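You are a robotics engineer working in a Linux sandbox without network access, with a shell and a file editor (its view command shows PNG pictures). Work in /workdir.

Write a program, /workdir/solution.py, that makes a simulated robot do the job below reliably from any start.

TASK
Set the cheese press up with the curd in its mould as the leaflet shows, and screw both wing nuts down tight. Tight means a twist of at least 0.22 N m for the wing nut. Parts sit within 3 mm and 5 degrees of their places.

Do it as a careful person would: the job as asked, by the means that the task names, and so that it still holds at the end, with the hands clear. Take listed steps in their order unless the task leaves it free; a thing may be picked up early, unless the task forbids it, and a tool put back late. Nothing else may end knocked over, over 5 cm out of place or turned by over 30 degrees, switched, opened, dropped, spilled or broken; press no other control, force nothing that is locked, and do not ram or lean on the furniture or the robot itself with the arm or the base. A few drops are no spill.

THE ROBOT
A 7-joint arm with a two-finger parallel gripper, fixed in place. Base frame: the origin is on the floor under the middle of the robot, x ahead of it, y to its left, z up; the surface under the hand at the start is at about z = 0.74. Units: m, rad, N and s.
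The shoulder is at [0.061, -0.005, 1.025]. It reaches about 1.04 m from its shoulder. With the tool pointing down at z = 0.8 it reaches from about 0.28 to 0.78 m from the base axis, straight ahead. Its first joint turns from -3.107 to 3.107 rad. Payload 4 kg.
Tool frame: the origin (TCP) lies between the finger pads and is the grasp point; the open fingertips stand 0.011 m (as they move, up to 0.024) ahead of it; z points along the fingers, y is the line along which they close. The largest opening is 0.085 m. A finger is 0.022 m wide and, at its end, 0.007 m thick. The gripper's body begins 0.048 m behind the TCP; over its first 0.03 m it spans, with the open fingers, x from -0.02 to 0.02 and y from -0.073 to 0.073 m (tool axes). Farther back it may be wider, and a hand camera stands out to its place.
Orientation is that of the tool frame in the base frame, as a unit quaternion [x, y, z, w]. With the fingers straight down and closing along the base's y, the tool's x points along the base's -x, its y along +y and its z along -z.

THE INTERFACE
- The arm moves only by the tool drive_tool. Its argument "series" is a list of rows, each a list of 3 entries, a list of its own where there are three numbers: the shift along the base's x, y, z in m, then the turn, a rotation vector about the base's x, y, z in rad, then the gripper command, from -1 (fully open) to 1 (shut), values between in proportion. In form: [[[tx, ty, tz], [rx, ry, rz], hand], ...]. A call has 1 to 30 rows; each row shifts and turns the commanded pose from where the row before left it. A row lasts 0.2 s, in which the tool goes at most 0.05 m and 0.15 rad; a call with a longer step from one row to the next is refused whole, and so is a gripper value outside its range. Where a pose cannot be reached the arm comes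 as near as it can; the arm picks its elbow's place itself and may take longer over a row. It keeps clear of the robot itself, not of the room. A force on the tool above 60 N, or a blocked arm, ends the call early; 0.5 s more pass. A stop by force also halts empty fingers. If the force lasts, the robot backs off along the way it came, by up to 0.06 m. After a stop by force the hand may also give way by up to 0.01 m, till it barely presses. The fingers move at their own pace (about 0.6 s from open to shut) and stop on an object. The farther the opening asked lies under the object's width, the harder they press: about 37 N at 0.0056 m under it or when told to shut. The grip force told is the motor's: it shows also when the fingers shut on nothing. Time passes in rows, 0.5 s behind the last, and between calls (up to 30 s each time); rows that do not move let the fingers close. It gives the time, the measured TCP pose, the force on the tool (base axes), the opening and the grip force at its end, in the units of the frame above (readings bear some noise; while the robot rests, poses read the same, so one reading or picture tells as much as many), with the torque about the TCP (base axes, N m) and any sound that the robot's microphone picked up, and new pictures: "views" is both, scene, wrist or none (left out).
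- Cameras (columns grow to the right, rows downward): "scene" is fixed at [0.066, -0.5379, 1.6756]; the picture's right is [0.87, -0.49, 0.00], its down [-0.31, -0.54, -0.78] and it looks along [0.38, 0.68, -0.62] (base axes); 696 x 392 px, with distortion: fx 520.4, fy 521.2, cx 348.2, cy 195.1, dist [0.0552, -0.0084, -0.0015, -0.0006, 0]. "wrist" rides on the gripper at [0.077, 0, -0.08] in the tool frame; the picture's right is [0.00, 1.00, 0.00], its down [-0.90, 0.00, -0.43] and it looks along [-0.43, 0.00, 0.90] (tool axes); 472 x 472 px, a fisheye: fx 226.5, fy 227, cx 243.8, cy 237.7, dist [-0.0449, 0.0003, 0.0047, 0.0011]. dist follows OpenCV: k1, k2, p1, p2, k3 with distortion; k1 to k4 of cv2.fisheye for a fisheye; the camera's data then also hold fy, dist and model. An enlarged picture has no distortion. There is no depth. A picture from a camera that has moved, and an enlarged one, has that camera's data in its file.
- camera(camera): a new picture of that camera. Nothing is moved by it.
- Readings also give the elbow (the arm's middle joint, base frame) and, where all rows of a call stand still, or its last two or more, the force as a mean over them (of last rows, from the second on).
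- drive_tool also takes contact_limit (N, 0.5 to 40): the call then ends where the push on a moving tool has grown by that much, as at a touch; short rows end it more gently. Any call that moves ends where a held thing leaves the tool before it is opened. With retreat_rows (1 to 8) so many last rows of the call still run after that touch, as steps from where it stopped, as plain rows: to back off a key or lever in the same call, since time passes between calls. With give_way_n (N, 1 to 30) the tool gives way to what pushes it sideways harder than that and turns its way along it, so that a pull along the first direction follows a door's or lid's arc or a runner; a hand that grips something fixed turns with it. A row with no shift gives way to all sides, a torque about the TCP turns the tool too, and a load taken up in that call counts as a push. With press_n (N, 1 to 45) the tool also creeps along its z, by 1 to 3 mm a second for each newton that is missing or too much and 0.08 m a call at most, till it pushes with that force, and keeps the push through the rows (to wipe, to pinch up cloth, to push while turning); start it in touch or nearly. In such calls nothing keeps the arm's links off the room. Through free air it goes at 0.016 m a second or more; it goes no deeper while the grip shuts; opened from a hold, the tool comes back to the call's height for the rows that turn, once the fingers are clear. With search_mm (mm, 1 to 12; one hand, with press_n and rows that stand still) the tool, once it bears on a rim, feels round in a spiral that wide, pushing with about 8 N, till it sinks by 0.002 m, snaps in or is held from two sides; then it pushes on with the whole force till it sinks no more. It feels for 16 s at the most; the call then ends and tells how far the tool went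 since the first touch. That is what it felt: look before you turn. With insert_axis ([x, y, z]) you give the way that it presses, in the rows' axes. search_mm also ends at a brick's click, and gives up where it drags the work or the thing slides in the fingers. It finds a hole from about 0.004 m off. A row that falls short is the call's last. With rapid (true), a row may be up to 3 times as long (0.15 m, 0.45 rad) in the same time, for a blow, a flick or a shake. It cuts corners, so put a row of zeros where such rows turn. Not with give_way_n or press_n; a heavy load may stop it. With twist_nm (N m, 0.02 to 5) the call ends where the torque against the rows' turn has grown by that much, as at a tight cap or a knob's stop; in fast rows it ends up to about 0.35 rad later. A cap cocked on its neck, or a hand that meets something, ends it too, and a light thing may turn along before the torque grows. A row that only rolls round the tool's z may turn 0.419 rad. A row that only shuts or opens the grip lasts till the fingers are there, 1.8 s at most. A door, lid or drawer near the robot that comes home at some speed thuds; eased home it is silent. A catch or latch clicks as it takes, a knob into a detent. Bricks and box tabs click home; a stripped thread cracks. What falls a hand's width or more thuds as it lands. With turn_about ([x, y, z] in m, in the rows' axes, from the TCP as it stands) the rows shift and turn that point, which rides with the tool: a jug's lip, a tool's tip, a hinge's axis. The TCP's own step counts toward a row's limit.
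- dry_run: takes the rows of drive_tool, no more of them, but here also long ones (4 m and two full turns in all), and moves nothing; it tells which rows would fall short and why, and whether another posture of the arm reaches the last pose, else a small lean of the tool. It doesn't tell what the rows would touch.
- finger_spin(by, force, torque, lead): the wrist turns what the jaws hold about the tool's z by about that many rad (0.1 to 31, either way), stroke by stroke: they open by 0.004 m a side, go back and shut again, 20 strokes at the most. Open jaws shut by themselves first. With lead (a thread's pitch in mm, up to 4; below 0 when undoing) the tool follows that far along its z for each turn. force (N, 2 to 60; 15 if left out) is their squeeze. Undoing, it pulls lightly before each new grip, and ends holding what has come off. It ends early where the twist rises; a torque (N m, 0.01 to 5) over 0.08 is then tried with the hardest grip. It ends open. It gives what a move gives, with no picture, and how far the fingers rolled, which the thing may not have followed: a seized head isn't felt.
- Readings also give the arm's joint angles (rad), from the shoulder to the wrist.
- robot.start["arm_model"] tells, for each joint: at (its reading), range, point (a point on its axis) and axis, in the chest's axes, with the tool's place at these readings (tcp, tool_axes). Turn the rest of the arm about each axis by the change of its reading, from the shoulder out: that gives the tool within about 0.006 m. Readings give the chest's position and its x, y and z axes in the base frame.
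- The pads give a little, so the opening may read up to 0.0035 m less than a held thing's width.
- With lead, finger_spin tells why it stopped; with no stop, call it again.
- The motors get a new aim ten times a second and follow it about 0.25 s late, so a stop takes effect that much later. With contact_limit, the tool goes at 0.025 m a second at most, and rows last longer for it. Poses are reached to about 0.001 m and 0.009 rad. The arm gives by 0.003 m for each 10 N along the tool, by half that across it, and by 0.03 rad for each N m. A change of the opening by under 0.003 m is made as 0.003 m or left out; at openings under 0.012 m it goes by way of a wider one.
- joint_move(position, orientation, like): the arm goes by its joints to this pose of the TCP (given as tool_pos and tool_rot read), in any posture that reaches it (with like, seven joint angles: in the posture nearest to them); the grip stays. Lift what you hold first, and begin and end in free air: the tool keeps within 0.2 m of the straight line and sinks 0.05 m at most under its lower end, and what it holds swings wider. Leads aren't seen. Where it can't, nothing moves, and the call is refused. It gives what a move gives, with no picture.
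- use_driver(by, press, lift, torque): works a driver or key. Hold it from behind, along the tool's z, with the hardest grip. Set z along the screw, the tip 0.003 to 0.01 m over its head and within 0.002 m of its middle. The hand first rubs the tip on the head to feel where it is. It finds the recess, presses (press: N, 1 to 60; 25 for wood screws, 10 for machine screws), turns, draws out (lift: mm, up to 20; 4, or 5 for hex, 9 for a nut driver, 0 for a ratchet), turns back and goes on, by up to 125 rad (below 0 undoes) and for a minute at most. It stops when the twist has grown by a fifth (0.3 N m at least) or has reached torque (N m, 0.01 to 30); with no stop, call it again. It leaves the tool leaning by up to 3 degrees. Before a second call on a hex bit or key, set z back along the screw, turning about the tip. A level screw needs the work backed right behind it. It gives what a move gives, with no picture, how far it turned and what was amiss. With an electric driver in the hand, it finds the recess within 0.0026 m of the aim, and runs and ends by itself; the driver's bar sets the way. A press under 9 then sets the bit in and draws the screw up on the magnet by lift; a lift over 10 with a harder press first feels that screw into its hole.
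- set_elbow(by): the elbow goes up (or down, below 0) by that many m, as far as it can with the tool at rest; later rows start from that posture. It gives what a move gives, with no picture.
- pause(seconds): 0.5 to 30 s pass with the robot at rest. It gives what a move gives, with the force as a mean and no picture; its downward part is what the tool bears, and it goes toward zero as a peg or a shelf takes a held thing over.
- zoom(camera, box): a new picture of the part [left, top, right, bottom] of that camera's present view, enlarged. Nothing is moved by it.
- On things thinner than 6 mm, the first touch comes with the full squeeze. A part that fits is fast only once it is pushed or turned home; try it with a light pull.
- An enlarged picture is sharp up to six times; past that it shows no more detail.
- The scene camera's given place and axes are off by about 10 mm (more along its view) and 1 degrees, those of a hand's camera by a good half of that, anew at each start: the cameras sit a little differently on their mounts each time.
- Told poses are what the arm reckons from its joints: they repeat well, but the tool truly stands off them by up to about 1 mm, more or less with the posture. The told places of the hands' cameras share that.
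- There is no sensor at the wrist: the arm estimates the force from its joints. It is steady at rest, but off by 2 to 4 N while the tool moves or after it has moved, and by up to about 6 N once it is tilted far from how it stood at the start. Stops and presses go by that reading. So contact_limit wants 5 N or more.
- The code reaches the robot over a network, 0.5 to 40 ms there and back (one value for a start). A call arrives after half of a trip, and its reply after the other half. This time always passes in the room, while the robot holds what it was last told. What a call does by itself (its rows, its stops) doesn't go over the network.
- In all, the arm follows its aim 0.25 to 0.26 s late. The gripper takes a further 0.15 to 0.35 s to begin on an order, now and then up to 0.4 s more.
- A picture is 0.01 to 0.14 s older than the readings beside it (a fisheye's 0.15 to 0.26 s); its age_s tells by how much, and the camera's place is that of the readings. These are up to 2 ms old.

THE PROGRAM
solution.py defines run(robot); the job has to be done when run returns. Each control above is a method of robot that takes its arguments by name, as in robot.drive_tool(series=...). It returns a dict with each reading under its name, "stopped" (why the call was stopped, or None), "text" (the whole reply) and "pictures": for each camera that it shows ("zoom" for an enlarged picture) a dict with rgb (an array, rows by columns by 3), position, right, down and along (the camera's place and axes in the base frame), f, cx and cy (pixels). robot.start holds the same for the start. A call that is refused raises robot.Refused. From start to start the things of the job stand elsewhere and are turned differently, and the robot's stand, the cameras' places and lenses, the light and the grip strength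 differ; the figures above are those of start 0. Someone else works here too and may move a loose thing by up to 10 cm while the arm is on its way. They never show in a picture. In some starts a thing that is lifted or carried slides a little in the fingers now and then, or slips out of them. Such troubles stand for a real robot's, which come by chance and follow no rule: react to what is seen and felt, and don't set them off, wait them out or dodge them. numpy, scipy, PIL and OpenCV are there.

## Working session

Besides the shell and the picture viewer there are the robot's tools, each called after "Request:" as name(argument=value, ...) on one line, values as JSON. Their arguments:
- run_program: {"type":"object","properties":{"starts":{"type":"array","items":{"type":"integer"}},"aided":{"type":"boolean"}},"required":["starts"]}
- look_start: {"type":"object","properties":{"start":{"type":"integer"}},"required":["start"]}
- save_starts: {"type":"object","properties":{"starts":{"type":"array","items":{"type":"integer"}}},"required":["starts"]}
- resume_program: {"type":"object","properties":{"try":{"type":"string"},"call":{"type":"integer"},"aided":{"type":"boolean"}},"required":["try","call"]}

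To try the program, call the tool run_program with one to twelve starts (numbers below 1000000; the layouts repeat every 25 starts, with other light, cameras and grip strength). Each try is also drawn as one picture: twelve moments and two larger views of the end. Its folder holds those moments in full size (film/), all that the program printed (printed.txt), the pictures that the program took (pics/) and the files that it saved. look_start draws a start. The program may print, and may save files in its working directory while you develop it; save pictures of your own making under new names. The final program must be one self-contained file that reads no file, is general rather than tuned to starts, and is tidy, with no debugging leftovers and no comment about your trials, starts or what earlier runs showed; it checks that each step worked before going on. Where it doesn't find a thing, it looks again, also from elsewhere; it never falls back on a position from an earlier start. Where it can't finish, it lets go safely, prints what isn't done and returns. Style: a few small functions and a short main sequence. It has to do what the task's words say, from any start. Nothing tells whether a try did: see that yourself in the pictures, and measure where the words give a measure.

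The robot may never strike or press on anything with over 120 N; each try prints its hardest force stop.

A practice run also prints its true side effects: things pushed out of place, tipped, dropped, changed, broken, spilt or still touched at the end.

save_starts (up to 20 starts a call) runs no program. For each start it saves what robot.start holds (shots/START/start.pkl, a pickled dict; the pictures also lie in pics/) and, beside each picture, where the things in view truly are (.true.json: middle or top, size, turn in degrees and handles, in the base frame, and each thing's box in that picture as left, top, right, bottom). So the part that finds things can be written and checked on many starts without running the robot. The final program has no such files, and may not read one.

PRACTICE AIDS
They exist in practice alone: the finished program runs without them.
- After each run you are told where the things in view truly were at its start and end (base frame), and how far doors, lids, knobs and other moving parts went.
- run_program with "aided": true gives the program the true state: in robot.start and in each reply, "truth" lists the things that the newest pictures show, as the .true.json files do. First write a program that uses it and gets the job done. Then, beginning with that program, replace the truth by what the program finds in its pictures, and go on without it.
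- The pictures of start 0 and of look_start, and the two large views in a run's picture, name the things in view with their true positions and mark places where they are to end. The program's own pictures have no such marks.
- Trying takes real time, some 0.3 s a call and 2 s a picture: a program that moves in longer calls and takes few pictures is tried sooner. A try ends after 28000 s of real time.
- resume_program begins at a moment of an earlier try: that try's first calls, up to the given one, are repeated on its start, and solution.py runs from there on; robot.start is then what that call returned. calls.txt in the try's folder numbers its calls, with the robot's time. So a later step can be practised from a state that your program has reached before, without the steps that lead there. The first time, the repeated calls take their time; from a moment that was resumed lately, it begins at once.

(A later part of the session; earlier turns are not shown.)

```bash
cd /workdir && cat src/d_view.py src/e_fit.py src/f_find.py
```

```text
# ---------------------------------------------------------------- pictures

MOUNT = frame([0.0769, 0, -0.081], -0.4451 * Y) @ frame(turn=np.pi / 2 * Z)
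FAINT = 0.02


def sample(image, pixels):
    if not pixels.size:
        return np.zeros(pixels.shape[:-1] + image.shape[2:])
    flat = np.clip(pixels, -9, 9999).astype(np.float32).reshape(-1, pixels.shape[-2], 2)
    return cv2.remap(image, flat, None, cv2.INTER_LINEAR).reshape(pixels.shape[:-1] + image.shape[2:])


def lens_of(picture):
    return np.array([[picture["f"], 0, picture["cx"]], [0, picture["fy"], picture["cy"]], [0, 0, 1]]), np.array(picture["dist"])


def tool_of(picture):
    axes = np.array([picture["right"], picture["down"], picture["along"]]).T
    return frame(picture["position"], Rotation.from_matrix(axes).as_rotvec()) @ inverse(MOUNT)


class View:
    """An enlarged picture of the hand camera, with the hand's pose and opening at that moment."""

    def __init__(self, picture, mount, opening):
        self.tool = tool_of(picture)
        self.camera = self.tool @ mount
        self.focal, self.centre = picture["f"], np.array([picture["cx"], picture["cy"]])
        colour = cv2.GaussianBlur(picture["rgb"].astype(np.float32), (0, 0), 0.9) + 25
        self.tone, self.level = np.log(colour), cv2.GaussianBlur(colour, (0, 0), 3)
        self.slopes = [cv2.Sobel(colour, -1, *order, scale=1 / 8) for order in ((1, 0), (0, 1))]
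        self.clear = np.pad(np.ones(np.subtract(self.tone.shape[:2], 2), np.float32), 1)
        for solid in hand_shape(opening, shorter=0.0045):
            outline = cv2.convexHull(self.pixels(apply(self.tool, np.vstack(solid.rings))).astype(np.int32))
            cv2.fillConvexPoly(self.clear, outline, 0)
        self.clear = cv2.erode(self.clear, np.ones((7, 7)))
        self.opening = opening
        self.raw = picture

    def pixels(self, points):
        rays = (points - self.camera[:3, 3]) @ self.camera[:3, :3]
        return self.focal * rays[..., :2] / np.maximum(rays[..., 2:], 0.005) + self.centre

    def shows(self, points):
        return sample(self.clear, self.pixels(points)) > 0.99

    def contrast(self, pixels, across, offsets=0):
        """How fast the colour changes in those directions, at or beside those pixels."""
        slope = sum(sample(self.slopes[k], pixels + offsets) * across[..., k:k + 1] for k in (0, 1))
        return np.linalg.norm(slope / (sample(self.level, pixels) + 1e-6), axis=-1)


class Eye:
    """The hand camera, with its true place on the hand once that is measured."""

    def __init__(self, robot, arm):
        self.robot, self.arm = robot, arm
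        self.lens = robot.start["pictures"]["wrist"]
        self.mount = MOUNT

    def whole(self):
        self.arm.rest()
        return self.robot.camera(camera="wrist")["pictures"]["wrist"]

    def zoom(self, middle, half):
        """An enlarged picture of a square that is given by the slopes of its rays."""
        corners = np.clip(middle + half * np.array([[-1, -1], [1, -1], [1, 1], [-1, 1]]), -2, 2)
        u, v = cv2.fisheye.distortPoints(corners[None].astype(float), *lens_of(self.lens))[0].T
        box = np.clip([max(u[0], u[3]), max(v[0], v[1]), min(u[1], u[2]), min(v[2], v[3])], 0, len(self.lens["rgb"]) - 1)
        self.arm.rest()
        picture = self.robot.zoom(camera="wrist", box=[int(edge) for edge in box])["pictures"]["zoom"]
        return View(picture, self.mount, self.arm.reading["width"])

    def look(self, point, radius):
        """An enlarged picture of a ball of that radius round the point."""
        ray = apply(inverse(self.arm.pose @ self.mount), point)
        return self.zoom(ray[:2] / ray[2], max(0.15, radius * np.linalg.norm(ray) / ray[2] ** 2))


# ---------------------------------------------------------------- fitting shapes to pictures

def sight_lines(points, eye):
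    ways = (eye - points) / np.linalg.norm(eye - points, axis=1, keepdims=True)
    return points[:, None] + ways[:, None] * np.r_[0.001:0.02:0.0015, 0.02:0.13:0.003][:, None]


def own_edges(shape, pose, eye):
    """The shape's edge points, in its own frame, that it does not itself hide from the eye."""
    eye = apply(inverse(pose), eye)
    edges = np.vstack([solid.edges(eye) for solid in shape])
    return edges[distance(shape, np.eye(4), sight_lines(edges[:, :3], eye)).min(axis=1) > -0.0002]


def visible_edges(shape, pose, view, others=()):
    """Those of its edge points that are in the picture, behind neither the hand nor the other parts."""
    edges = own_edges(shape, pose, view.camera[:3, 3])
    edges = edges[view.shows(apply(pose, edges[:, :3]))]
    for other in others:
        lines = sight_lines(apply(pose, edges[:, :3]), view.camera[:3, 3])
        edges = edges[distance(other.shape, other.pose, lines).min(axis=1) > -0.0002]
    return edges


def drawn(edges, pose, view):
    """Where edge points fall in the picture, the directions across them, and their pixels to the metre."""
    points = apply(pose, edges[:, :3])
    pixels = view.pixels(points)
    along = view.pixels(apply(pose, edges[:, :3] + 1e-4 * edges[:, 3:])) - pixels
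    across = along[:, ::-1] * [1, -1] / (np.linalg.norm(along, axis=1, keepdims=True) + 1e-9)
    return pixels, across, view.focal / apply(inverse(view.camera), points)[:, 2]


def nearest_edges(edges, pose, view, reach):
    """For each edge point: the picture's edge next to it, the direction across, and how much it counts."""
    pixels, across, scale = drawn(edges, pose, view)
    steps = np.linspace(-2.5, 2.5, 51)
    spans = across * np.maximum(reach * scale, 1.0)[:, None]
    profile = view.contrast(pixels[:, None], across[:, None], spans[:, None] * steps[:, None])
    profile = np.sqrt(ndimage.gaussian_filter1d(profile ** 2, 4, axis=1))
    left, middle, right = profile[:, :-2], profile[:, 1:-1], profile[:, 2:]
    merit = middle * np.exp(-steps[1:-1] ** 2) * (middle > left) * (middle >= right)
    best = np.arange(len(edges)), merit.argmax(axis=1)
    fine = 0.05 * (left[best] - right[best]) / np.minimum(left[best] - 2 * middle[best] + right[best], -1e-9)
    found = pixels + spans * (steps[1:-1][best[1]] + np.clip(fine, -0.05, 0.05))[:, None]
    return found, across / np.linalg.norm(spans, axis=1, keepdims=True), merit[best] / (merit[best] + FAINT)


def adjust(shape, place, views, spread, reaches, others=()):
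    """Finds the small changes, each of about its spread, that lay the shape's edges on those seen.

    place(changes) gives the shape's pose, and may also move the views' cameras.
    """
    spread = np.asarray(spread, float)
    changes = np.zeros(len(spread))
    for reach in reaches:
        pose = place(changes * spread)
        edges = [visible_edges(shape, pose, view, others) for view in views]

        def pixels(trial):
            pose = place(trial * spread)
            return np.vstack([view.pixels(apply(pose, some[:, :3])) for view, some in zip(views, edges)])

        for _ in range(4):
            slopes = np.array([pixels(changes + step) for step in 0.01 * np.eye(len(spread))])
            now, pose = pixels(changes), place(changes * spread)
            seen = [nearest_edges(some, pose, view, reach) for some, view in zip(edges, views)]
            found, across, weight = (np.concatenate(column) for column in zip(*seen))
            gaps, slopes = ((found - now) * across).sum(axis=1), ((slopes - now) / 0.01 * across).sum(axis=2)
            weight = weight / (1 + (gaps / 0.6) ** 2)
            changes += np.linalg.solve(slopes * weight @ slopes.T + np.eye(len(spread)), slopes @ (weight * gaps) - changes)
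    return place(changes * spread)


def outline_marks(shape, pose, views, others):
    """How well the pictures show an edge at each edge point, up to 1, and how much outline the point stands for."""
    marks, shares = [], []
    for view in views:
        pixels, across, scale = drawn(visible_edges(shape, pose, view, others), pose, view)
        crossing, running = view.contrast(pixels, across) ** 2, view.contrast(pixels, across[:, ::-1] * [1, -1]) ** 2
        marks.extend((crossing - running) / (crossing + running + FAINT ** 2))
        shares.extend(1 / np.exp(-(cdist(pixels, pixels) / (0.0015 * scale)) ** 2).sum(axis=0))
    return np.array(marks), np.array(shares)


def agreement(shape, pose, views, others=()):
    """How well the shape's edges show in the pictures, from 0 to 1."""
    marks, shares = outline_marks(shape, pose, views, others)
    return marks @ shares / max(shares.sum(), 20)


def best_fit(shape, guesses, views, spread, reach, others=(), axes=np.eye(3)):
    """Fits the shape from each guess, and keeps the pose that explains most outline, less that guess's doubt."""
    fits = []
    for doubt, guess in guesses:
        pose = adjust(shape, lambda changes: nudged(guess, changes, axes), views, spread, np.geomspace(reach, 0.0005, 4), others)
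        marks, shares = outline_marks(shape, pose, views, others)
        fits.append(((marks - 0.2 - doubt) @ shares, pose))
    return max(fits, key=lambda fit: fit[0])[1]


# ---------------------------------------------------------------- finding things

# For each part: points on a face that shows from above, that face's tone (red less green, blue less
# green, green; as logarithms) and how much this tone may differ.
WING_FACES = np.array([(x * side, y, z) for x, z in ((0.013, 0.011), (0.016, 0.017)) for y in (-0.002, 0.002) for side in (-1, 1)])
FACES = {
    "base": (circle(0.07, 0.022)[:, :3] * [1.25, 0.84, 1], (0.04, -0.05, 4.55), (0.08, 0.1, 0.5)),
    "dish": (circle(0.02, 0.005), (0.09, -0.13, 5.15), (0.08, 0.1, 0.4)),
    "mould": (circle(0.02, 0.06), (0.26, -0.26, 4.05), (0.2, 0.2, 0.5)),
    "curd": (circle(0.012, 0.038), (0.11, -0.23, 5.2), (0.08, 0.1, 0.4)),
    "follower": (circle(0.019, 0.012), (0.26, -0.35, 4.9), (0.09, 0.14, 0.45)),
    "pusher": (circle(0.012, 0.036), (0.28, -0.21, 4.45), (0.13, 0.15, 0.55)),
    "bar": (circle(0.01, 0.018), (0.26, -0.35, 4.95), (0.09, 0.15, 0.45)),
    "washer": (circle(0.009, 0.008), (0.8, -0.11, 4.35), (0.3, 0.14, 0.6)),
    "nut": (WING_FACES, (0.2, -0.65, 5.0), (0.25, 0.45, 0.9)),
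    "board": (circle(0.02, 0.008), (0.3, -0.42, 4.75), (0.09, 0.12, 0.4)),
}
OUTLINE_HEIGHT = {"base": 0.023, "dish": 0.022, "mould": 0.06, "curd": 0.043, "follower": 0.012, "pusher": 0.036,
                  "bar": 0.018, "washer": 0.008, "nut": 0.01, "board": 0.008}
TURNS = {"base": np.arange(0, np.pi, 0.06), "bar": np.arange(0, np.pi, 0.05), "nut": np.arange(0, 2 * np.pi, 0.17)}
ON_ITS_SIDE = frame(0.00875 * Z, np.pi / 2 * X)
ON_A_TOP = np.array([0.005, 0.005, 0.0004, 0.003, 0.003, 0.1])
IN_THE_HAND = np.array([0.002, 0.0005, 0.002, 0.015, 0.03, 0.015])
CELL = 0.0015


class Part:
    def __init__(self, name, pose):
        self.name, self.shape, self.pose = name, SHAPES[name], pose
        self.size = np.linalg.norm(np.vstack(self.clouds()) - self.place, axis=1).max()

    @property
    def place(self):
        return self.pose[:3, 3]

    def clouds(self):
        """Points on each of its solids."""
        return [apply(self.pose, np.vstack([solid.edges(eye)[:, :3] for eye in (X, Y)])[::2]) for solid in self.shape]


def line_chart(views, middle, reach):
    """The edges seen on the level through middle, from above; a complex number holds each one's doubled angle."""
    steps = np.arange(-reach, reach, CELL)
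    grid = middle + np.stack(np.broadcast_arrays(steps, steps[:, None], 0.0), axis=-1)
    lines, count = 0, 0
    for view in views:
        tone = sample(view.tone, view.pixels(grid))
        slope = (cv2.Sobel(tone, -1, 1, 0) + 1j * cv2.Sobel(tone, -1, 0, 1)) / 8
        seen = cv2.erode(view.shows(grid).astype(np.uint8), np.ones((3, 3)))
        lines += seen * (slope ** 2).sum(axis=2) / ((np.abs(slope) ** 2).sum(axis=2) + 0.03 ** 2)
        count += seen
    return ndimage.gaussian_filter(lines / np.maximum(count, 1), 0.8), grid


def likely_poses(name, views, middle, reach):
    """Poses on the table at which the part's outline shows best, each with its score."""
    rest, level = ON_ITS_SIDE if name == "nut" else np.eye(4), OUTLINE_HEIGHT[name]
    edges = own_edges(SHAPES[name], rest, 9 * Z)
    points, ways = apply(rest, edges[:, :3]), edges[:, 3:] @ rest[:3, :3].T
    flat = (abs(points[:, 2] - level) < 0.0055) & (abs(ways[:, 2]) < 0.5)
    points, ways = points[flat, :2] @ [1, 1j] / CELL, ways[flat, :2] @ [1, 1j]
    size = int(abs(points).max()) + 2
    lines, grid = line_chart(views, np.r_[middle[:2], TABLE + level], reach + size * CELL)
    turns, scores = TURNS.get(name, [0.0]), []
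    for turn in turns:
        kernel, spots = np.zeros((2 * size + 1,) * 2, complex), points * np.exp(1j * turn) + size * (1 + 1j)
        np.add.at(kernel, (np.rint(spots.imag).astype(int), np.rint(spots.real).astype(int)), -(ways * np.exp(1j * turn)) ** 2)
        scores.append(sum(cv2.filter2D(half(lines).astype(np.float32), -1, half(kernel) / len(points)) for half in (np.real, np.imag)))
    best, turned = np.max(scores, axis=0), np.argmax(scores, axis=0)
    peaks = (best == ndimage.maximum_filter(best, 11)) & (np.linalg.norm(grid[..., :2] - middle[:2], axis=2) < reach)
    found = sorted(zip(*np.nonzero(peaks)), key=lambda at: -best[at])[:40]
    return [(best[at], frame(grid[at] - level * Z, turns[turned[at]] * Z) @ rest) for at in found]


def off_colour(name, pose, views):
    """How far the part's face is from its usual colour: about 0 for a match, up to 1."""
    face, usual, leeway = FACES[name]
    points = apply(pose, face[:, :3])
    tones = np.vstack([sample(view.tone, view.pixels(points))[view.shows(points)] for view in views])
    if not len(tones):
        return 0.3
    red, green, blue = np.median(tones, axis=0)
    return min(1.0, 0.15 * (((np.array([red - green, blue - green, green]) - usual) / leeway) ** 2).sum())


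def settled(name, pose, views, others):
    """The part's exact pose, from a rough one; the curd may also stand or lean on its board."""
    if name != "curd":
        return best_fit(SHAPES[name], [(0, pose)], views, ON_A_TOP, 0.005, others)
    top = pose @ frame(0.043 * Z)
    guesses = [(0, top @ frame(-height * Z)) for height in (0.043, 0.035)]
    guesses += [(0.02, top @ frame(turn=0.25 * heading(way)) @ frame(-0.038 * Z)) for way in np.arange(8) * np.pi / 4]
    return best_fit(SHAPES[name], guesses, views, [0.003, 0.003, 0.0006, 0.02, 0.02, 0.1], 0.003, others)


def in_the_open(place, views, room):
    """Whether no wall or board hides this place from all of the pictures."""
    lines = [np.linspace(view.camera[:3, 3], place + 0.02 * Z, 60) for view in views]
    return not len(room) or any(cdist(line, room).min() > 0.011 for line in lines)


def find(name, views, middle, reach, others=(), room=()):
    """The best match for the part near middle, away from the other parts, with its score."""
    guesses = [(score - off_colour(name, pose, views), pose) for score, pose in likely_poses(name, views, middle, reach)
               if all(distance(other.shape, other.pose, pose[:3, 3] + 0.005 * Z) > 0.006 for other in others if other.name != "board")]
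    matches = [(0.0, None)]
    for _, pose in sorted(guesses, key=lambda guess: -guess[0]):
        near = [view for view in views if view.shows(np.vstack(Part(name, pose).clouds())).mean() > 0.2]
        if near and in_the_open(pose[:3, 3], near, room):
            pose = settled(name, pose, near, others)
            matches.append((agreement(SHAPES[name], pose, near, others) - off_colour(name, pose, near), pose))
        if len(matches) > 3 or matches[-1][0] > 0.7:
            break
    return max(matches, key=lambda match: match[0])


def stereo_points(first, second, mount):
    """Points of the room, from two fisheye pictures that were taken a few centimetres apart."""
    greys = [cv2.cvtColor(shot["rgb"], cv2.COLOR_RGB2GRAY) for shot in (first, second)]
    here = cv2.goodFeaturesToTrack(greys[0], 4000, 0.001, 3)
    there = cv2.calcOpticalFlowPyrLK(*greys, here, None, winSize=(13, 13))[0]
    back = cv2.calcOpticalFlowPyrLK(*greys[::-1], there, None, winSize=(13, 13))[0]
    cameras, rays = [tool_of(shot) @ mount for shot in (first, second)], []
    for shot, camera, pixels in zip((first, second), cameras, (here, there)):
        slopes = cv2.fisheye.undistortPoints(pixels, *lens_of(shot))[:, 0]
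        rays.append(np.c_[slopes, np.ones(len(slopes))] @ camera[:3, :3].T)
    normal, step = np.cross(*rays), (cameras[1] - cameras[0])[:3, 3]
    size = np.linalg.norm(normal, axis=1) + 1e-9
    depth = (np.cross(step, rays[1]) * normal).sum(axis=1) / size ** 2
    good = (np.linalg.norm(back - here, axis=2)[:, 0] < 0.3) & (abs(normal @ step) / size < 0.002) & (depth > 0.1)
    return (cameras[0][:3, 3] + rays[0] * depth[:, None])[good]


def steep_faces(cloud):
    """Evenly spread points on the walls and boards that the cloud shows, down to the table."""
    chance, faces = np.random.default_rng(0), [np.zeros((0, 3))]
    while len(cloud) > 60 and len(faces) < 5:
        a, b, c = cloud[chance.integers(len(cloud), size=(3, 1500))]
        normals = np.cross(b - a, c - a)
        normals /= np.linalg.norm(normals, axis=1, keepdims=True) + 1e-12
        gaps = abs(normals @ cloud.T - (normals * a).sum(axis=1, keepdims=True))
        steep = np.linalg.norm(normals[:, :2], axis=1) > 0.6
        gap = gaps[((gaps < 0.007).sum(axis=1) * steep).argmax()]
        on, cloud = cloud[gap < 0.01], cloud[gap > 0.025]
        if len(on) < 60:
            break
        middle = on.mean(axis=0)
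        normal = np.linalg.svd(on - middle, full_matrices=False)[2][2]
        along = np.cross(normal, Z) / np.linalg.norm(normal[:2])
        up = np.cross(along, normal)
        margin, top = (0.25, 1.4) if abs(normal[2]) < 0.25 else (0.025, np.percentile(on[:, 2], 99) + 0.02)
        ends = np.percentile((on - middle) @ along, [1, 99]) + [-margin, margin]
        rises = (np.arange(TABLE, top, 0.015) - middle[2]) / up[2]
        faces.append(np.array([middle + far * along + rise * up for far in np.arange(*ends, 0.015) for rise in rises]))
    return np.vstack(faces)


def in_fingers(name, pose, views, others):
    """The pose of a held part, which may have slid down or turned between the pads, and how well it shows.

    A small part's distance from the camera is poorly told by its size, so that is taken from where it sat.
    """
    shape, tool, eye = SHAPES[name], views[0].tool, views[0].camera[:3, 3]
    pads = apply(tool, 0.012 * Z)
    guesses = [(0.02 * bool(slide) + 0.12 * bool(pitch), frame(pads - slide * Z, pitch * tool[:3, 1]) @ shifted(pose, -pads))
               for slide in (0, 0.003, 0.006, 0.01, 0.015) for pitch in (0, -0.2, 0.2)]
    seen = best_fit(shape, guesses, views, IN_THE_HAND, 0.0018, others, tool[:3, :3])
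    score = agreement(shape, seen, views, others)
    if name in ("dish", "bar"):
        return seen, score
    middle = apply(seen, own_edges(shape, seen, eye)[:, :3]).mean(axis=0)
    ray, moved = (middle - eye) / np.linalg.norm(middle - eye), middle - apply(pose @ inverse(seen), middle)
    too_far, sunk = np.linalg.lstsq(np.c_[ray, -Z], moved, rcond=None)[0]
    return shifted(seen, -ray * (too_far if sunk > 0.002 else moved @ ray)), score
```

```bash
cd /workdir && cat src/g_plan.py dev.py mk.sh ed.py
```

```text
# ---------------------------------------------------------------- planning

# For each part: its width in the fingers, the opening asked to hold it, the openings to take it and to
# let it go, and how high the fingertips stay over its underside.
GRIPS = {
    "dish": (0.004, 0.0, 0.03, 0.02, None),
    "mould": (0.057, 0.052, 0.077, 0.07, 0.038),
    "curd": (0.047, 0.043, 0.07, 0.06, 0.024),
    "follower": (0.018, 0.01, 0.04, 0.026, 0.016),
    "pusher": (0.04, 0.032, 0.06, 0.052, 0.02),
    "bar": (0.03, 0.022, 0.05, 0.042, 0.003),
    "washer": (0.025, 0.017, 0.045, 0.036, 0.0015),
    "nut": (0.0414, 0.033, 0.06, 0.054, 0.0015),
}
OVERHEAD = 0.99
CRASH = 30
ALL_ROUND = np.radians(np.arange(0, 360, 15))


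def pitched_grasp(width, height, pitch):
    """The hand astride the z axis, closing along y and leant about it, with its lowest corner at that height."""
    tips = np.array([0.012 * np.sin(pitch), 0, height + 0.011 * abs(np.sin(pitch))])
    return hand_pose(tips, 0, lean_toward(0, pitch)) @ frame(-fingertip(width) * Z)


def grasps(part):
    """The hand's poses in the part's frame, each with a price, and the turns of the part that make no difference."""
    width, height = GRIPS[part.name][0], GRIPS[part.name][4]
    if part.name == "dish":
        rim = frame([0, 0.0525, 0.022], -0.45 * X) @ frame(0.011 * Z)
        return [(0, rim @ hand_pose(0 * Z, yaw)) for yaw in (0, np.pi)], ALL_ROUND
    pitches, own, spins = np.radians([0, 8, 16, 24, 32, 40, -10, -20]), np.eye(4), ALL_ROUND
    if part.name == "bar":
        spins = [0, np.pi]
    elif part.name == "nut" and part.pose[2, 2] > 0.7:
        own, spins = frame(0.008 * Z, np.pi / 2 * Z), [0, np.pi]
    elif part.name == "nut":
        pitches, spins = np.radians([0, -12, -24, -36, 10, 20]), [0 if part.pose[2, 1] > 0 else np.pi]
        own = inverse(ON_ITS_SIDE) @ frame(-0.0157 * Y, -np.pi / 2 * Z)
    return [(4 * pitch ** 2 - 2 * min(pitch, 0) * (part.name != "nut"), own @ pitched_grasp(width, height, pitch)) for pitch in pitches], spins


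def backed_off(pose, by=0.03):
    return pose @ frame(-by * Z)


def overhead(pose):
    return pulled_in(shifted(pose, max(0.0, OVERHEAD - pose[2, 3]) * Z))


class Clutter:
    """The points round a place that the hand has to keep clear of, and the poses at which it has failed."""

    def __init__(self, room, parts, place, barred=()):
        self.barred = barred
        clouds = [room] + [cloud for part in parts for cloud in part.clouds()]
        clouds = [cloud[np.linalg.norm(cloud - place, axis=1) < 0.42] for cloud in clouds]
        clouds = [np.vstack([clouds[0], 9 * Z])] + [cloud for cloud in clouds[1:] if len(cloud)]
        self.points, self.starts = np.vstack(clouds), np.cumsum([0] + [len(cloud) for cloud in clouds[:-1]])

    def gaps(self, shape, pose):
        """The gap to each solid, to the room (less a margin for its rough measure) and to the table."""
        gaps = np.minimum.reduceat(distance(shape, pose, self.points), self.starts)
        lowest = min(apply(pose, np.vstack(solid.rings))[:, 2].min() for solid in WRIST)
        return np.r_[gaps[0] - 0.012, gaps[1:], lowest - TABLE - 0.005]

    def price(self, shape, pose):
        gaps = self.gaps(shape, pose)
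        failures = sum(np.linalg.norm(pose - failed) < 0.4 for failed in self.barred)
        return ((np.maximum(0.016 - gaps, 0) / 0.008) ** 2).sum() + CRASH * (gaps < 0.001).sum() + 5 * failures


def best_pose(poses, clutter, opening):
    """The pose that is easiest to reach and has most room, after its price."""
    shape, best = hand_shape(opening) + WRIST, (np.inf, 0)
    prices = [strain(pose) + strain(shifted(pose, 0.05 * Z)) / 4 for pose in poses]
    for index in np.argsort(prices):
        if prices[index] < best[0]:
            crowding = max(clutter.price(shape, pose) for pose in (poses[index], backed_off(poses[index])))
            best = min(best, (prices[index] + crowding, index))
    return best[0], poses[best[1]]


def flight(start, goal, room, opening):
    """Poses from one overhead pose to another; the hand turns where there is most room for it."""
    here, there = start[:3, 3], goal[:3, 3]
    middle = (here + there) / 2
    shape, clutter, best = hand_shape(opening) + WRIST, Clutter(room, [], middle), (np.inf, None)
    for via in (middle, here, there, middle - 0.1 * heading(bearing(middle)), middle + 0.1 * heading(bearing(middle))):
        before, after = shifted(start, via - here), shifted(goal, via - there)
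        for long_way in (False, True):
            poses = route(start, before) + route(before, after, long_way=long_way) + route(after, goal)
            poses = [pulled_in(pose) for pose in poses]
            price = 0.02 * len(poses) + max(map(strain, poses))
            if price < best[0]:
                price += max(clutter.price(shape, pose) for pose in poses[::3])
                best = min(best, (price, poses), key=lambda choice: choice[0])
    if max(clutter.gaps(shape, pose)[0] < -0.012 for pose in best[1][3:] + best[1][-1:]):
        raise Missed("there is no free way for the hand")
    return best[1]


# ================================================================ development wrapper
import pickle, traceback, time
np.set_printoptions(precision=1, suppress=True, linewidth=200)
NAMES={'press base':'base','whey dish':'dish','cheese mould':'mould','curd':'curd','follower disc':'follower','pusher block':'pusher','press bar':'bar','thick washer':'washer','wing nut':'nut','curd board':'board'}
HEIGHT={'base':.152,'dish':.022,'mould':.06,'curd':.038,'follower':.036,'pusher':.036,'bar':.018,'washer':.008,'board':.008,'nut':.023}
LOG=[]; LINES=[]; STATE={'n':0,'truth':[],'stack':[]}
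def say(*a): LINES.append('%3d '%STATE['n']+' '.join(('%.2f'%x if isinstance(x,float) else str(x)) for x in a))
class Spy:
    def __init__(s,r): s.r=r; s.start=r.start; s.Refused=r.Refused
    def __getattr__(s,name):
        def call(**k):
            out=getattr(s.r,name)(**k); STATE['n']+=1
            if out.get('truth') and name in('zoom','camera'): STATE['truth']=out['truth']
            if out.get('stopped') or 'out of reach' in out['text']: say('   STOP',name,out.get('stopped') or [l for l in out['text'].split('\n') if 'out of reach' in l][0][40:],out.get('wrist_force'))
            if k.get('search_mm'): say('   SEARCH',out['text'][:400].replace('\n',' | '))
            if name=='zoom' and 'screw nut' in STATE['stack'] and out.get('truth'): say('   nuts',[(t['centre'],t['yaw'],t['tilt']) for t in out['truth'] if t['name']=='wing nut'])
            if name in('zoom','camera'):
                c=STATE['cell']
                LOG.append(dict(n=STATE['n'],pic=list(out['pictures'].values())[0],truth=out.get('truth'),stack=list(STATE['stack']),width=c.arm.reading['width'],mount=c.eye.mount,q=c.arm.reading['joint angles'],
                    press=c.press and (c.press.pose,len(c.press.shape)),loose=[(p.name,p.pose) for p in c.loose],held=c.held and (c.held.name,c.hold)))
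            return out
        return call
def err(part,pose=None):
    pose=part.pose if pose is None else pose
    c=apply(pose,HEIGHT[part.name]/2*Z); T=[t for t in STATE['truth'] if NAMES.get(t['name'])==part.name]
    if not T: return ''
    t=min(T,key=lambda t:np.linalg.norm(t['centre']-c))
    return 'err %s tilt %.0f/%.0f'%((c-t['centre'])*1e3,np.degrees(np.arccos(min(1,pose[2,2]))),t['tilt'])
def watch(name,after=None):
    f=getattr(Cell,name)
    def g(self,*a,**k):
        STATE['cell']=self; STATE['stack'].append(name+''.join(' '+getattr(x,'name',x) for x in a[:1] if isinstance(x,(str,Part))))
        try: out=f(self,*a,**k)
        except Trouble as e:
            if not hasattr(e,'told'): e.told=1; say('!!',name,e,getattr(self,'score',''),scores(),[(t['centre'],t['tilt']) for t in STATE['truth'] if NAMES.get(t['name'],'?') in str(e)])
            raise
        finally: STATE['stack'].pop()
        if after: after(self,out,*a)
        return out
    setattr(Cell,name,g)
def deg(T): return np.degrees(np.arccos(-T[2,2])),np.degrees(wrap(lean_and_yaw(T)[1]-bearing(T[:3,3])))
_find=find
def find(*a,**k):
    out=_find(*a,**k); STATE.setdefault('scores',[]).append('%s %.2f'%(a[0],out[0])); return out
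def scores(): return ' '.join(STATE.pop('scores',[]))
watch('survey',lambda c,o:say('survey',scores(),'room',len(c.room),'mount',(c.eye.mount-MOUNT)[:3,3]*1e3))
watch('plan_take',lambda c,o,p,s:say('  plan',p.name,'price',float(c.price),'take %.0f/%.0f'%deg(o[1])))
watch('choose',lambda c,o,*a:say('choose',o.name,scores(),err(o))); watch('set_down',lambda c,o:say('set down'))
watch('sight',lambda c,o,p,*a:say('  sight',scores(),'moved %.1f'%(o*1e3),err(p)))
watch('take',lambda c,o,p,s:say('  took w %.1f g %.1f'%(c.arm.reading['width']*1e3,c.arm.reading['gripper_force']),np.array(c.arm.reading['joint angles'])))
_hold=Cell.check_hold
def check_hold(c,views=None):
    h=c.hold; _hold(c,views); say('  hold',float(c.score),'slid',(c.hold-h)[:3,3]*1e3,np.degrees(turn_of(c.hold@inverse(h))),err(c.held))
Cell.check_hold=check_hold; watch('check_hold')
watch('line_up',lambda c,o,p,s:say('  line',float(c.press_score),(o-c.arm.pose)[:3,3]*1e3,np.degrees(turn_of(o@inverse(c.arm.pose)))))
watch('put',lambda c,o,p,*a:say('  put %.0f/%.0f'%deg(c.arm.aim),np.array(c.arm.reading['joint angles'])))
watch('check_seat',lambda c,o,p,s:say('  seat',float(c.score),c.off[:3,3]*1e3,'tilt %.1f'%np.degrees(np.arccos(min(1,c.off[2,2]))),err(p),'press',err(c.press)))
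watch('plan_strokes',lambda c,o,b:say('strokes',np.array(c.price),'r %.3f'%np.hypot(*b[:2])))
watch('regroup',lambda c,o:say('regroup',np.array(c.arm.reading['joint angles'])))
watch('screw'); watch('install')
_run=run
def run(robot):
    t=time.process_time()
    try: _run(Spy(robot))
    except Trouble as e: print('GAVE UP',e)
    except Exception: say(traceback.format_exc()); print(traceback.format_exc()[-300:])
    open('log.txt','w').write('\n'.join(LINES)+'\n'); pickle.dump(dict(log=LOG,room=STATE['cell'].room),open('log.pkl','wb'))
    print('cpu %.0f'%(time.process_time()-t))
#!/bin/sh
cd /workdir; cat src/[a-y]_*.py dev.py $1 > solution.py; python3 -m py_compile solution.py
def sub(f,*pairs):
    s=open('/workdir/'+f).read()
    for a,b in zip(pairs[::2],pairs[1::2]):
        assert a in s,(f,a)
        s=s.replace(a,b)
    open('/workdir/'+f,'w').write(s)
def between(f,a,b,new):
    s=open('/workdir/'+f).read(); i=s.index(a); j=s.index(b,i) if b else len(s)
    open('/workdir/'+f,'w').write(s[:i]+new+s[j:])
```

```bash
cd /workdir && cat src/h_cell.py
```

```text
# ---------------------------------------------------------------- the work

# For each part: how high it sits over the table, how far above that it first meets the press, and the part
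# that centres it.
SEATS = {
    "dish": (0.022, 0.003, "base"),
    "mould": (0.029, 0.004, "dish"),
    "curd": (0.029, 0.06, "mould"),
    "follower": (0.067, 0.022, "mould"),
    "pusher": (0.079, 0.024, "follower"),
    "bar": (0.115, 0.037, "base"),
    "washer": (0.133, 0.019, "base"),
    "nut": (0.148, 0.004, "base"),
}
KIT = ["dish", "mould", "curd", "bar", "follower", "washer", "washer", "nut", "nut", "pusher", "board"]
STATIONS = ((0.43, 0.3), (0.62, 0.25), (0.62, -0.27), (0.43, -0.33))
ON_THE_PRESS = np.array([0.002, 0.002, 0.002, 0.03, 0.03, 0.1])
FORK, PLAY = 0.022, 0.65


def sure(name):
    """The score from which a match is believed; brass reflects its surroundings, and scores lower."""
    return 0.2 if name == "nut" else 0.45


def carried(name, pose, goal):
    """The least motion that brings the part from its pose to the goal, given its symmetry."""
    if name in ("bar", "base") or (name == "nut" and goal[2, 2] < 0.7):
        moves = [goal @ frame(turn=spin * Z) @ inverse(pose) for spin in (0, np.pi)]
        return max(moves, key=lambda move: np.trace(move[:3, :3]))
    return frame(goal[:3, 3], swing(pose[:3, 2], goal[:3, 2])) @ frame(-pose[:3, 3])


class Cell:
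    """The robot, with what it knows of the room, the press and the loose parts."""

    def __init__(self, robot):
        self.robot, self.arm = robot, Arm(robot)
        self.eye = Eye(robot, self.arm)
        self.room, self.press, self.loose = np.zeros((0, 3)), None, []
        self.centres, self.barred = {"base": np.zeros(3)}, []
        self.held, self.hold, self.taken_at = None, None, None

    def others(self, part):
        return [other for other in [self.press] + self.loose if other is not part]

    def clutter(self, part, place):
        return Clutter(self.room, self.others(part), place, self.barred)

    # ------------------------------------------------------------ getting about

    def drive(self, poses, **limits):
        """Runs through poses in free air, and checks that nothing was met or lost on the way."""
        for _ in range(4):
            why = self.arm.follow(poses, **limits)
            if not why:
                return
            if "left the tool" not in why:
                self.barred.append(poses[-1])
                raise Missed(f"the arm stopped: {why}")
            if self.held:
                self.check_hold()
            nearest = np.argmin([np.linalg.norm(pose - self.arm.aim) for pose in poses])
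            poses = route(self.arm.aim, poses[nearest]) + poses[nearest + 1:]
        raise Missed("the part does not stay in the fingers")

    def rise(self):
        if self.arm.aim[2, 3] < OVERHEAD - 0.003:
            top = shifted(self.arm.aim, (OVERHEAD - self.arm.aim[2, 3]) * Z)
            self.drive([pulled_in(pose) for pose in route(self.arm.aim, top, 0.03)])

    def regroup(self):
        """Draws the hand back toward the robot, into a posture that leaves all joints room."""
        direction = bearing(self.arm.aim[:3, 3])
        yaw = np.clip(wrap(lean_and_yaw(self.arm.aim)[1] - direction), -1.5, 1.5)
        for far, up in ((0.38, 0.07), (0.3, 0.1), (0.45, 0.1), (0.3, 0.2)):
            if self.arm.jump(hand_pose(SHOULDER + far * heading(direction) + up * Z, direction + yaw)):
                return

    def fly(self, goal):
        self.rise()
        for _ in range(2):
            try:
                return self.drive(flight(self.arm.aim, overhead(goal), self.room, self.arm.opening))
            except Missed as miss:
                if "out of reach" not in str(miss):
                    raise
                self.regroup()
        raise Missed("a pose is out of reach")

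    def lower(self, goal):
        self.drive([pulled_in(pose) for pose in route(self.arm.aim, goal, 0.01)[:-1]] + [goal], contact_limit=10)

    def look_down(self, far, direction):
        """Puts the camera over a point of the table, looking straight down."""
        self.fly(hand_pose(SHOULDER + (far - 0.035) * heading(direction) + 0.045 * Z, direction, lean_toward(direction, 0.445)))

    # ------------------------------------------------------------ looking round

    def find_press(self):
        scene = self.robot.start["pictures"]["scene"]
        ahead = bearing(scene["position"] + scene["along"] * (TABLE - scene["position"][2]) / scene["along"][2])
        for turn in (0, -0.35, 0.25, -0.7):
            self.look_down(0.52, ahead + turn)
            view = self.eye.zoom(np.array([0, -0.3]), 0.75)
            score, pose = find("base", [view], SHOULDER + 0.62 * heading(ahead + turn), 0.3)
            if score > 0.4:
                return Part("base", frame([*pose[:2, 3], TABLE], turn_of(pose)[2] * Z))
        raise Trouble("the press base is not to be seen")

    def calibrate(self, views):
        """Measures the camera's place on the hand, from pictures of the base from all sides."""
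        def place(changes):
            self.eye.mount = nudged(MOUNT, changes[3:])
            for view in views:
                view.camera = view.tool @ self.eye.mount
            return nudged(self.press.pose, np.r_[changes[:2], 0, 0, 0, changes[2]])

        spread = [0.01, 0.01, 0.05] + [0.006] * 3 + [0.012] * 3
        self.press.pose = adjust(self.press.shape, place, views, spread, (0.012, 0.007, 0.004, 0.002, 0.001, 0.0006))

    def overview(self, far, turn):
        self.look_down(far, bearing(self.press.place) + turn)
        return self.eye.zoom(np.array([0, -0.2]), 0.58)

    def survey(self):
        """Finds the base, the walls and boards round it, and the loose parts."""
        self.regroup()
        self.press = self.find_press()
        ahead, views, pairs = bearing(self.press.place), [], []
        for far, turn in STATIONS:
            views.append(self.overview(far, turn))
            if far > 0.5:
                first = self.eye.whole()
                self.arm.move(shifted(self.arm.aim, -0.035 * np.sign(turn) * heading(ahead + turn + np.pi / 2)))
                pairs.append((first, self.eye.whole()))
        close = []
        for roll in (-1.7, 0, 1.5, 2.5):
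            self.fly(backed_off(hand_pose(self.press.place + 0.02 * Z, ahead + roll, lean_toward(ahead, 0.3)), 0.245))
            close.append(self.eye.look(self.press.place + 0.05 * Z, 0.115))
        self.calibrate(views + close)
        cloud = np.vstack([stereo_points(*pair, self.eye.mount) for pair in pairs])
        near = np.linalg.norm(cloud - self.press.place, axis=1) < 0.7
        self.room = steep_faces(cloud[near & (cloud[:, 2] > TABLE + 0.03)])
        for name in KIT:
            score, pose = find(name, views, self.press.place, 0.42, self.others(None), self.room)
            if score > sure(name):
                self.loose.append(Part(name, pose))

    def choose(self, name, seat):
        """The loose part of that name that lies nearest to the seat; if none is known, it is looked for."""
        known = [part for part in self.loose if part.name == name]
        if known:
            return min(known, key=lambda part: np.linalg.norm(part.place - seat[:3, 3]))
        views = [self.overview(far, turn) for far, turn in STATIONS]
        score, pose = find(name, views, self.press.place, 0.48, self.others(None), self.room)
        if score < sure(name):
            raise Missed(f"no {name} is to be seen")
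        self.loose.append(Part(name, pose))
        return self.loose[-1]

    def sight(self, part):
        """Looks for the part where it was, then round about; returns how far it is from there."""
        before = part.place
        for reach in (0.015, 0.13):
            view = self.eye.look(part.place + 0.01 * Z, part.size + reach)
            if part.place[2] > TABLE + 0.015:
                pose = best_fit(part.shape, [(0, part.pose)], [view], ON_THE_PRESS, 0.002, [self.press])
                score = agreement(part.shape, pose, [view], [self.press])
            else:
                score, pose = find(part.name, [view], part.place, reach, self.others(part), self.room)
            if score > sure(part.name):
                part.pose = pose
                return np.linalg.norm(part.place - before)
        self.loose.remove(part)
        raise Missed(f"the {part.name} is not where it was")

    # ------------------------------------------------------------ taking a part

    def seat(self, name, side=0):
        """Where the part belongs; side is the post, for washers and nuts."""
        height, _, guide = SEATS[name]
        return self.press.pose @ frame(self.centres[guide] * [1, 1, 0] + [side * POST_X, 0, height])

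    def plan_put(self, part, grasp, seat):
        """The price and the hand's pose to let the part go in its seat."""
        seat = shifted(seat, 0.038 * (part.name == "curd") * Z)
        puts = [seat @ frame(turn=spin * Z) @ grasp for spin in ([0, np.pi] if part.name == "bar" else ALL_ROUND)]
        return best_pose(puts, self.clutter(part, seat[:3, 3]), GRIPS[part.name][3])

    def plan_take(self, part, seat):
        """The hand's pose to take the part so that it can also be put in its seat."""
        (choices, spins), clutter, best = grasps(part), self.clutter(part, part.place), (np.inf, None)
        for price, grasp in choices:
            if price < best[0]:
                takes = [part.pose @ frame(turn=spin * Z) @ grasp for spin in spins]
                take_price, take = best_pose(takes, clutter, GRIPS[part.name][2])
                best = min(best, (price + take_price + self.plan_put(part, grasp, seat)[0], take), key=lambda choice: choice[0])
        self.price = best[0]
        return best

    def take(self, part, seat):
        """Goes over the part, looks at it from far and from near, and grips it."""
        self.arm.grip(GRIPS[part.name][2])
        for _ in range(3):
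            self.fly(self.plan_take(part, seat)[1])
            if self.sight(part) < 0.015:
                break
        for _ in range(4):
            price, take = self.plan_take(part, seat)
            if price > 2 * CRASH:
                raise Missed(f"there is no room to take the {part.name}")
            before, near = part.pose, shifted(backed_off(take), 0.03 * Z)
            if np.linalg.norm(self.arm.aim - near) > 0.1:
                self.fly(near)
            self.lower(near)
            if self.sight(part) < 0.006:
                break
        else:
            raise Missed(f"the {part.name} does not stay in its place")
        take = carried(part.name, before, part.pose) @ take
        self.lower(backed_off(take, 0.02))
        self.arm.move(take, 0.003, contact_limit=7)
        self.arm.grip(GRIPS[part.name][1])
        self.held, self.hold, self.taken_at = part, inverse(self.arm.pose) @ part.pose, self.arm.pose
        self.check_hold()

    def check_hold(self, views=None):
        """Measures how the part sits in the fingers, and notices if it is gone."""
        part = self.held
        views = views or [self.eye.look(apply(self.arm.pose, self.hold[:3, 3]), min(part.size + 0.025, 0.07))]
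        tool, pressing = views[0].tool, self.arm.reading["width"] > 0.002 and self.arm.reading["gripper_force"] > 0.7
        pose, score = in_fingers(part.name, tool @ self.hold, views, [self.press])
        self.score = score
        if score > (0.3 if pressing else 0.6):
            part.pose, self.hold = pose, inverse(tool) @ pose
        elif pressing:
            self.set_down()
            raise Missed(f"the {part.name} does not sit well in the fingers")
        else:
            self.held = None
            part.pose = shifted(self.taken_at @ self.hold, (tool - self.taken_at)[:3, 3] * [1, 1, 0])
            raise Missed(f"the {part.name} has left the fingers")

    def let_go(self, name):
        self.held = None
        self.arm.grip(GRIPS[name][3])
        self.arm.move(backed_off(self.arm.aim, 0.035), 0.01)

    def set_down(self):
        """Puts what the fingers hold back where it came from."""
        part, self.held = self.held, None
        part.pose = self.taken_at @ self.hold
        if np.linalg.norm(self.arm.aim - self.taken_at) > 0.02:
            self.fly(self.taken_at)
            self.arm.follow([pulled_in(pose) for pose in route(self.arm.aim, self.taken_at, 0.005)], contact_limit=5)
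        self.let_go(part.name)

    # ------------------------------------------------------------ seating a part

    def line_up(self, part, side):
        """Looks at the held part and the press together; returns the hand's pose that would seat it."""
        self.arm.rest()
        pose = self.arm.pose @ self.hold
        spots = [(-POST_X, 0, 0), (POST_X, 0, 0)] if part.name == "bar" else [(0, 0, 0)]
        views = [self.eye.look(apply(pose, spot), 0.04 if part.name == "bar" else part.size + 0.025) for spot in spots]
        self.check_hold(views)
        press = adjust(self.press.shape, lambda changes: nudged(self.press.pose, changes), views,
                       [0.002, 0.002, 0.0005, 0.001, 0.001, 0.005], (0.002, 0.001, 0.0006), [part])
        self.press_score = agreement(self.press.shape, press, views, [part])
        return carried(part.name, part.pose, press @ inverse(self.press.pose) @ self.seat(part.name, side)) @ views[0].tool

    def put(self, part, side):
        """Carries the held part to its seat, lowers it in and lets go."""
        entry = SEATS[part.name][1]
        self.fly(self.plan_put(part, inverse(self.hold), self.seat(part.name, side))[1])
        goal = self.line_up(part, side)
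        for attempt in range(4):
            self.lower(shifted(goal, (entry + 0.008) * Z))
            goal = self.line_up(part, side)
            self.arm.move(shifted(goal, (entry + 0.004) * Z), 0.003)
            clutter, low = Clutter(self.room, [self.press], goal[:3, 3]), shifted(goal, 0.0003 * Z)
            while clutter.gaps(hand_shape(self.arm.reading["width"]), low)[1:].min() < 0.001:
                low = shifted(low, 0.001 * Z)
            self.arm.move(low, 0.002, contact_limit=6)
            if self.arm.pose[2, 3] > low[2, 3] + 0.002 and attempt and part.name != "curd":
                self.arm.follow([self.arm.aim] * 2, press_n=6, search_mm=3, insert_axis=[0, 0, -1])
                self.arm.aim = self.arm.pose
            if self.arm.pose[2, 3] < low[2, 3] + 0.002:
                return self.let_go(part.name)
        self.barred.append(goal)
        raise Missed(f"the {part.name} does not go into its seat")

    def check_seat(self, part, side):
        """Looks from two heights whether the part sits where it belongs."""
        seat = self.seat(part.name, side)
        views = [self.eye.look(seat[:3, 3] + 0.015 * Z, part.size + 0.02)]
        self.rise()
        views.append(self.eye.look(self.press.place + 0.06 * Z, 0.11))
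        part.pose = carried(part.name, part.pose, seat) @ part.pose
        self.press.pose = adjust(self.press.shape, lambda changes: nudged(self.press.pose, changes), views,
                                 [0.002, 0.002, 1e-5, 1e-5, 1e-5, 0.02], (0.003, 0.0018, 0.001, 0.0006), [part])
        part.pose = best_fit(part.shape, [(0, part.pose)], views, ON_THE_PRESS, 0.002, [self.press])
        self.score = agreement(part.shape, part.pose, views, [self.press])
        self.off = inverse(self.seat(part.name, side)) @ part.pose

    def join(self, part):
        """From here on the part counts as a piece of the press."""
        within = inverse(self.press.pose) @ part.pose
        self.centres[part.name] = within[:3, 3]
        self.loose.remove(part)
        upright = carried(part.name, within, frame(np.r_[within[:2, 3], SEATS[part.name][0]])) @ within
        self.press.shape = self.press.shape + [Placed(solid, upright) for solid in part.shape]

    # ------------------------------------------------------------ screwing

    def plan_strokes(self, boss):
        """The hand's pose at a yaw with the fork round the boss, and the yaw at which strokes best end."""
        def fork(yaw, lean):
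            return hand_pose(boss, yaw, lean_toward(bearing(boss), lean)) @ frame((0.007 - fingertip(FORK)) * Z)

        clutter, shape, best = Clutter(self.room, [], boss), hand_shape(0.06) + WRIST, (np.inf, 0, 0)
        for lean in np.radians([0, 3, 6, 9, 12, 15, -4, -8]):
            prices = np.array([strain(fork(yaw, lean)) + clutter.price(shape, fork(yaw, lean)) for yaw in ALL_ROUND])
            for end, yaw in enumerate(ALL_ROUND):
                swept = np.roll(prices, -end)[ALL_ROUND < np.pi + PLAY + 0.2]
                best = min(best, (swept.max() + swept.mean() + 100 * lean ** 2, lean, yaw))
        self.price = best
        return lambda yaw: fork(yaw, best[1]), best[2]

    def screw(self, nut, side):
        """Runs the nut down, half a turn a stroke, with the fingers as a fork round its boss."""
        fork, end = self.plan_strokes(apply(self.press.pose, [side * POST_X, 0, POST_TOP]))
        start = end + PLAY + (np.arctan2(nut.pose[1, 0], nut.pose[0, 0]) - end - PLAY) % np.pi
        self.arm.grip(0.06)
        self.fly(fork(start))
        self.lower(fork(start))
        for _ in range(18):
            self.eye.look(nut.place, 0.035)
            self.arm.grip(FORK)
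            why = self.arm.follow([fork(yaw) for yaw in np.linspace(start, end, int((start - end) / 0.135) + 2)], twist_nm=0.25)
            say("stroke", why, self.arm.reading["wrist_torque"], self.arm.reading["wrist_force"], self.arm.reading["joint angles"][6], self.arm.reading["time"])
            if why:
                for _ in range(3):
                    self.arm.rest()
                    say("rest", self.arm.reading["wrist_torque"], self.arm.reading["wrist_force"], self.arm.reading["joint angles"][6])
                self.eye.look(nut.place, 0.035)
                yaw = end + (lean_and_yaw(self.arm.pose)[1] - end + 0.1) % (2 * np.pi) - 0.1
                why = self.arm.follow([fork(yaw - step) for step in np.arange(0, 0.6, 0.025)], twist_nm=0.3)
                say("again", why, self.arm.reading["wrist_torque"], self.arm.reading["joint angles"][6])
                self.eye.look(nut.place, 0.035)
                break
            self.arm.grip(0.06)
            start = end + PLAY + np.pi
            self.drive([fork(yaw) for yaw in np.linspace(end, start, 29)])
        self.arm.grip(0.06)
        self.rise()
        self.eye.look(nut.place, 0.035)

    def install(self, name, side=0):
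        """Brings one part to its place, trying again after a mishap."""
        for _ in range(6):
            try:
                if not self.held:
                    self.take(self.choose(name, self.seat(name, side)), self.seat(name, side))
                part = self.held
                self.put(part, side)
                self.check_seat(part, side)
                if name == "nut":
                    self.screw(part, side)
                return self.join(part)
            except Missed as miss:
                print(f"{miss}; trying again")
        raise Trouble(f"the {name} could not be put in its place")


def run(robot):
    cell = Cell(robot)
    cell.survey()
    for name in ("dish", "mould", "curd", "follower", "pusher", "bar"):
        cell.install(name)
    for name in ("washer", "nut"):
        for side in (-1, 1):
            cell.install(name, side)
```

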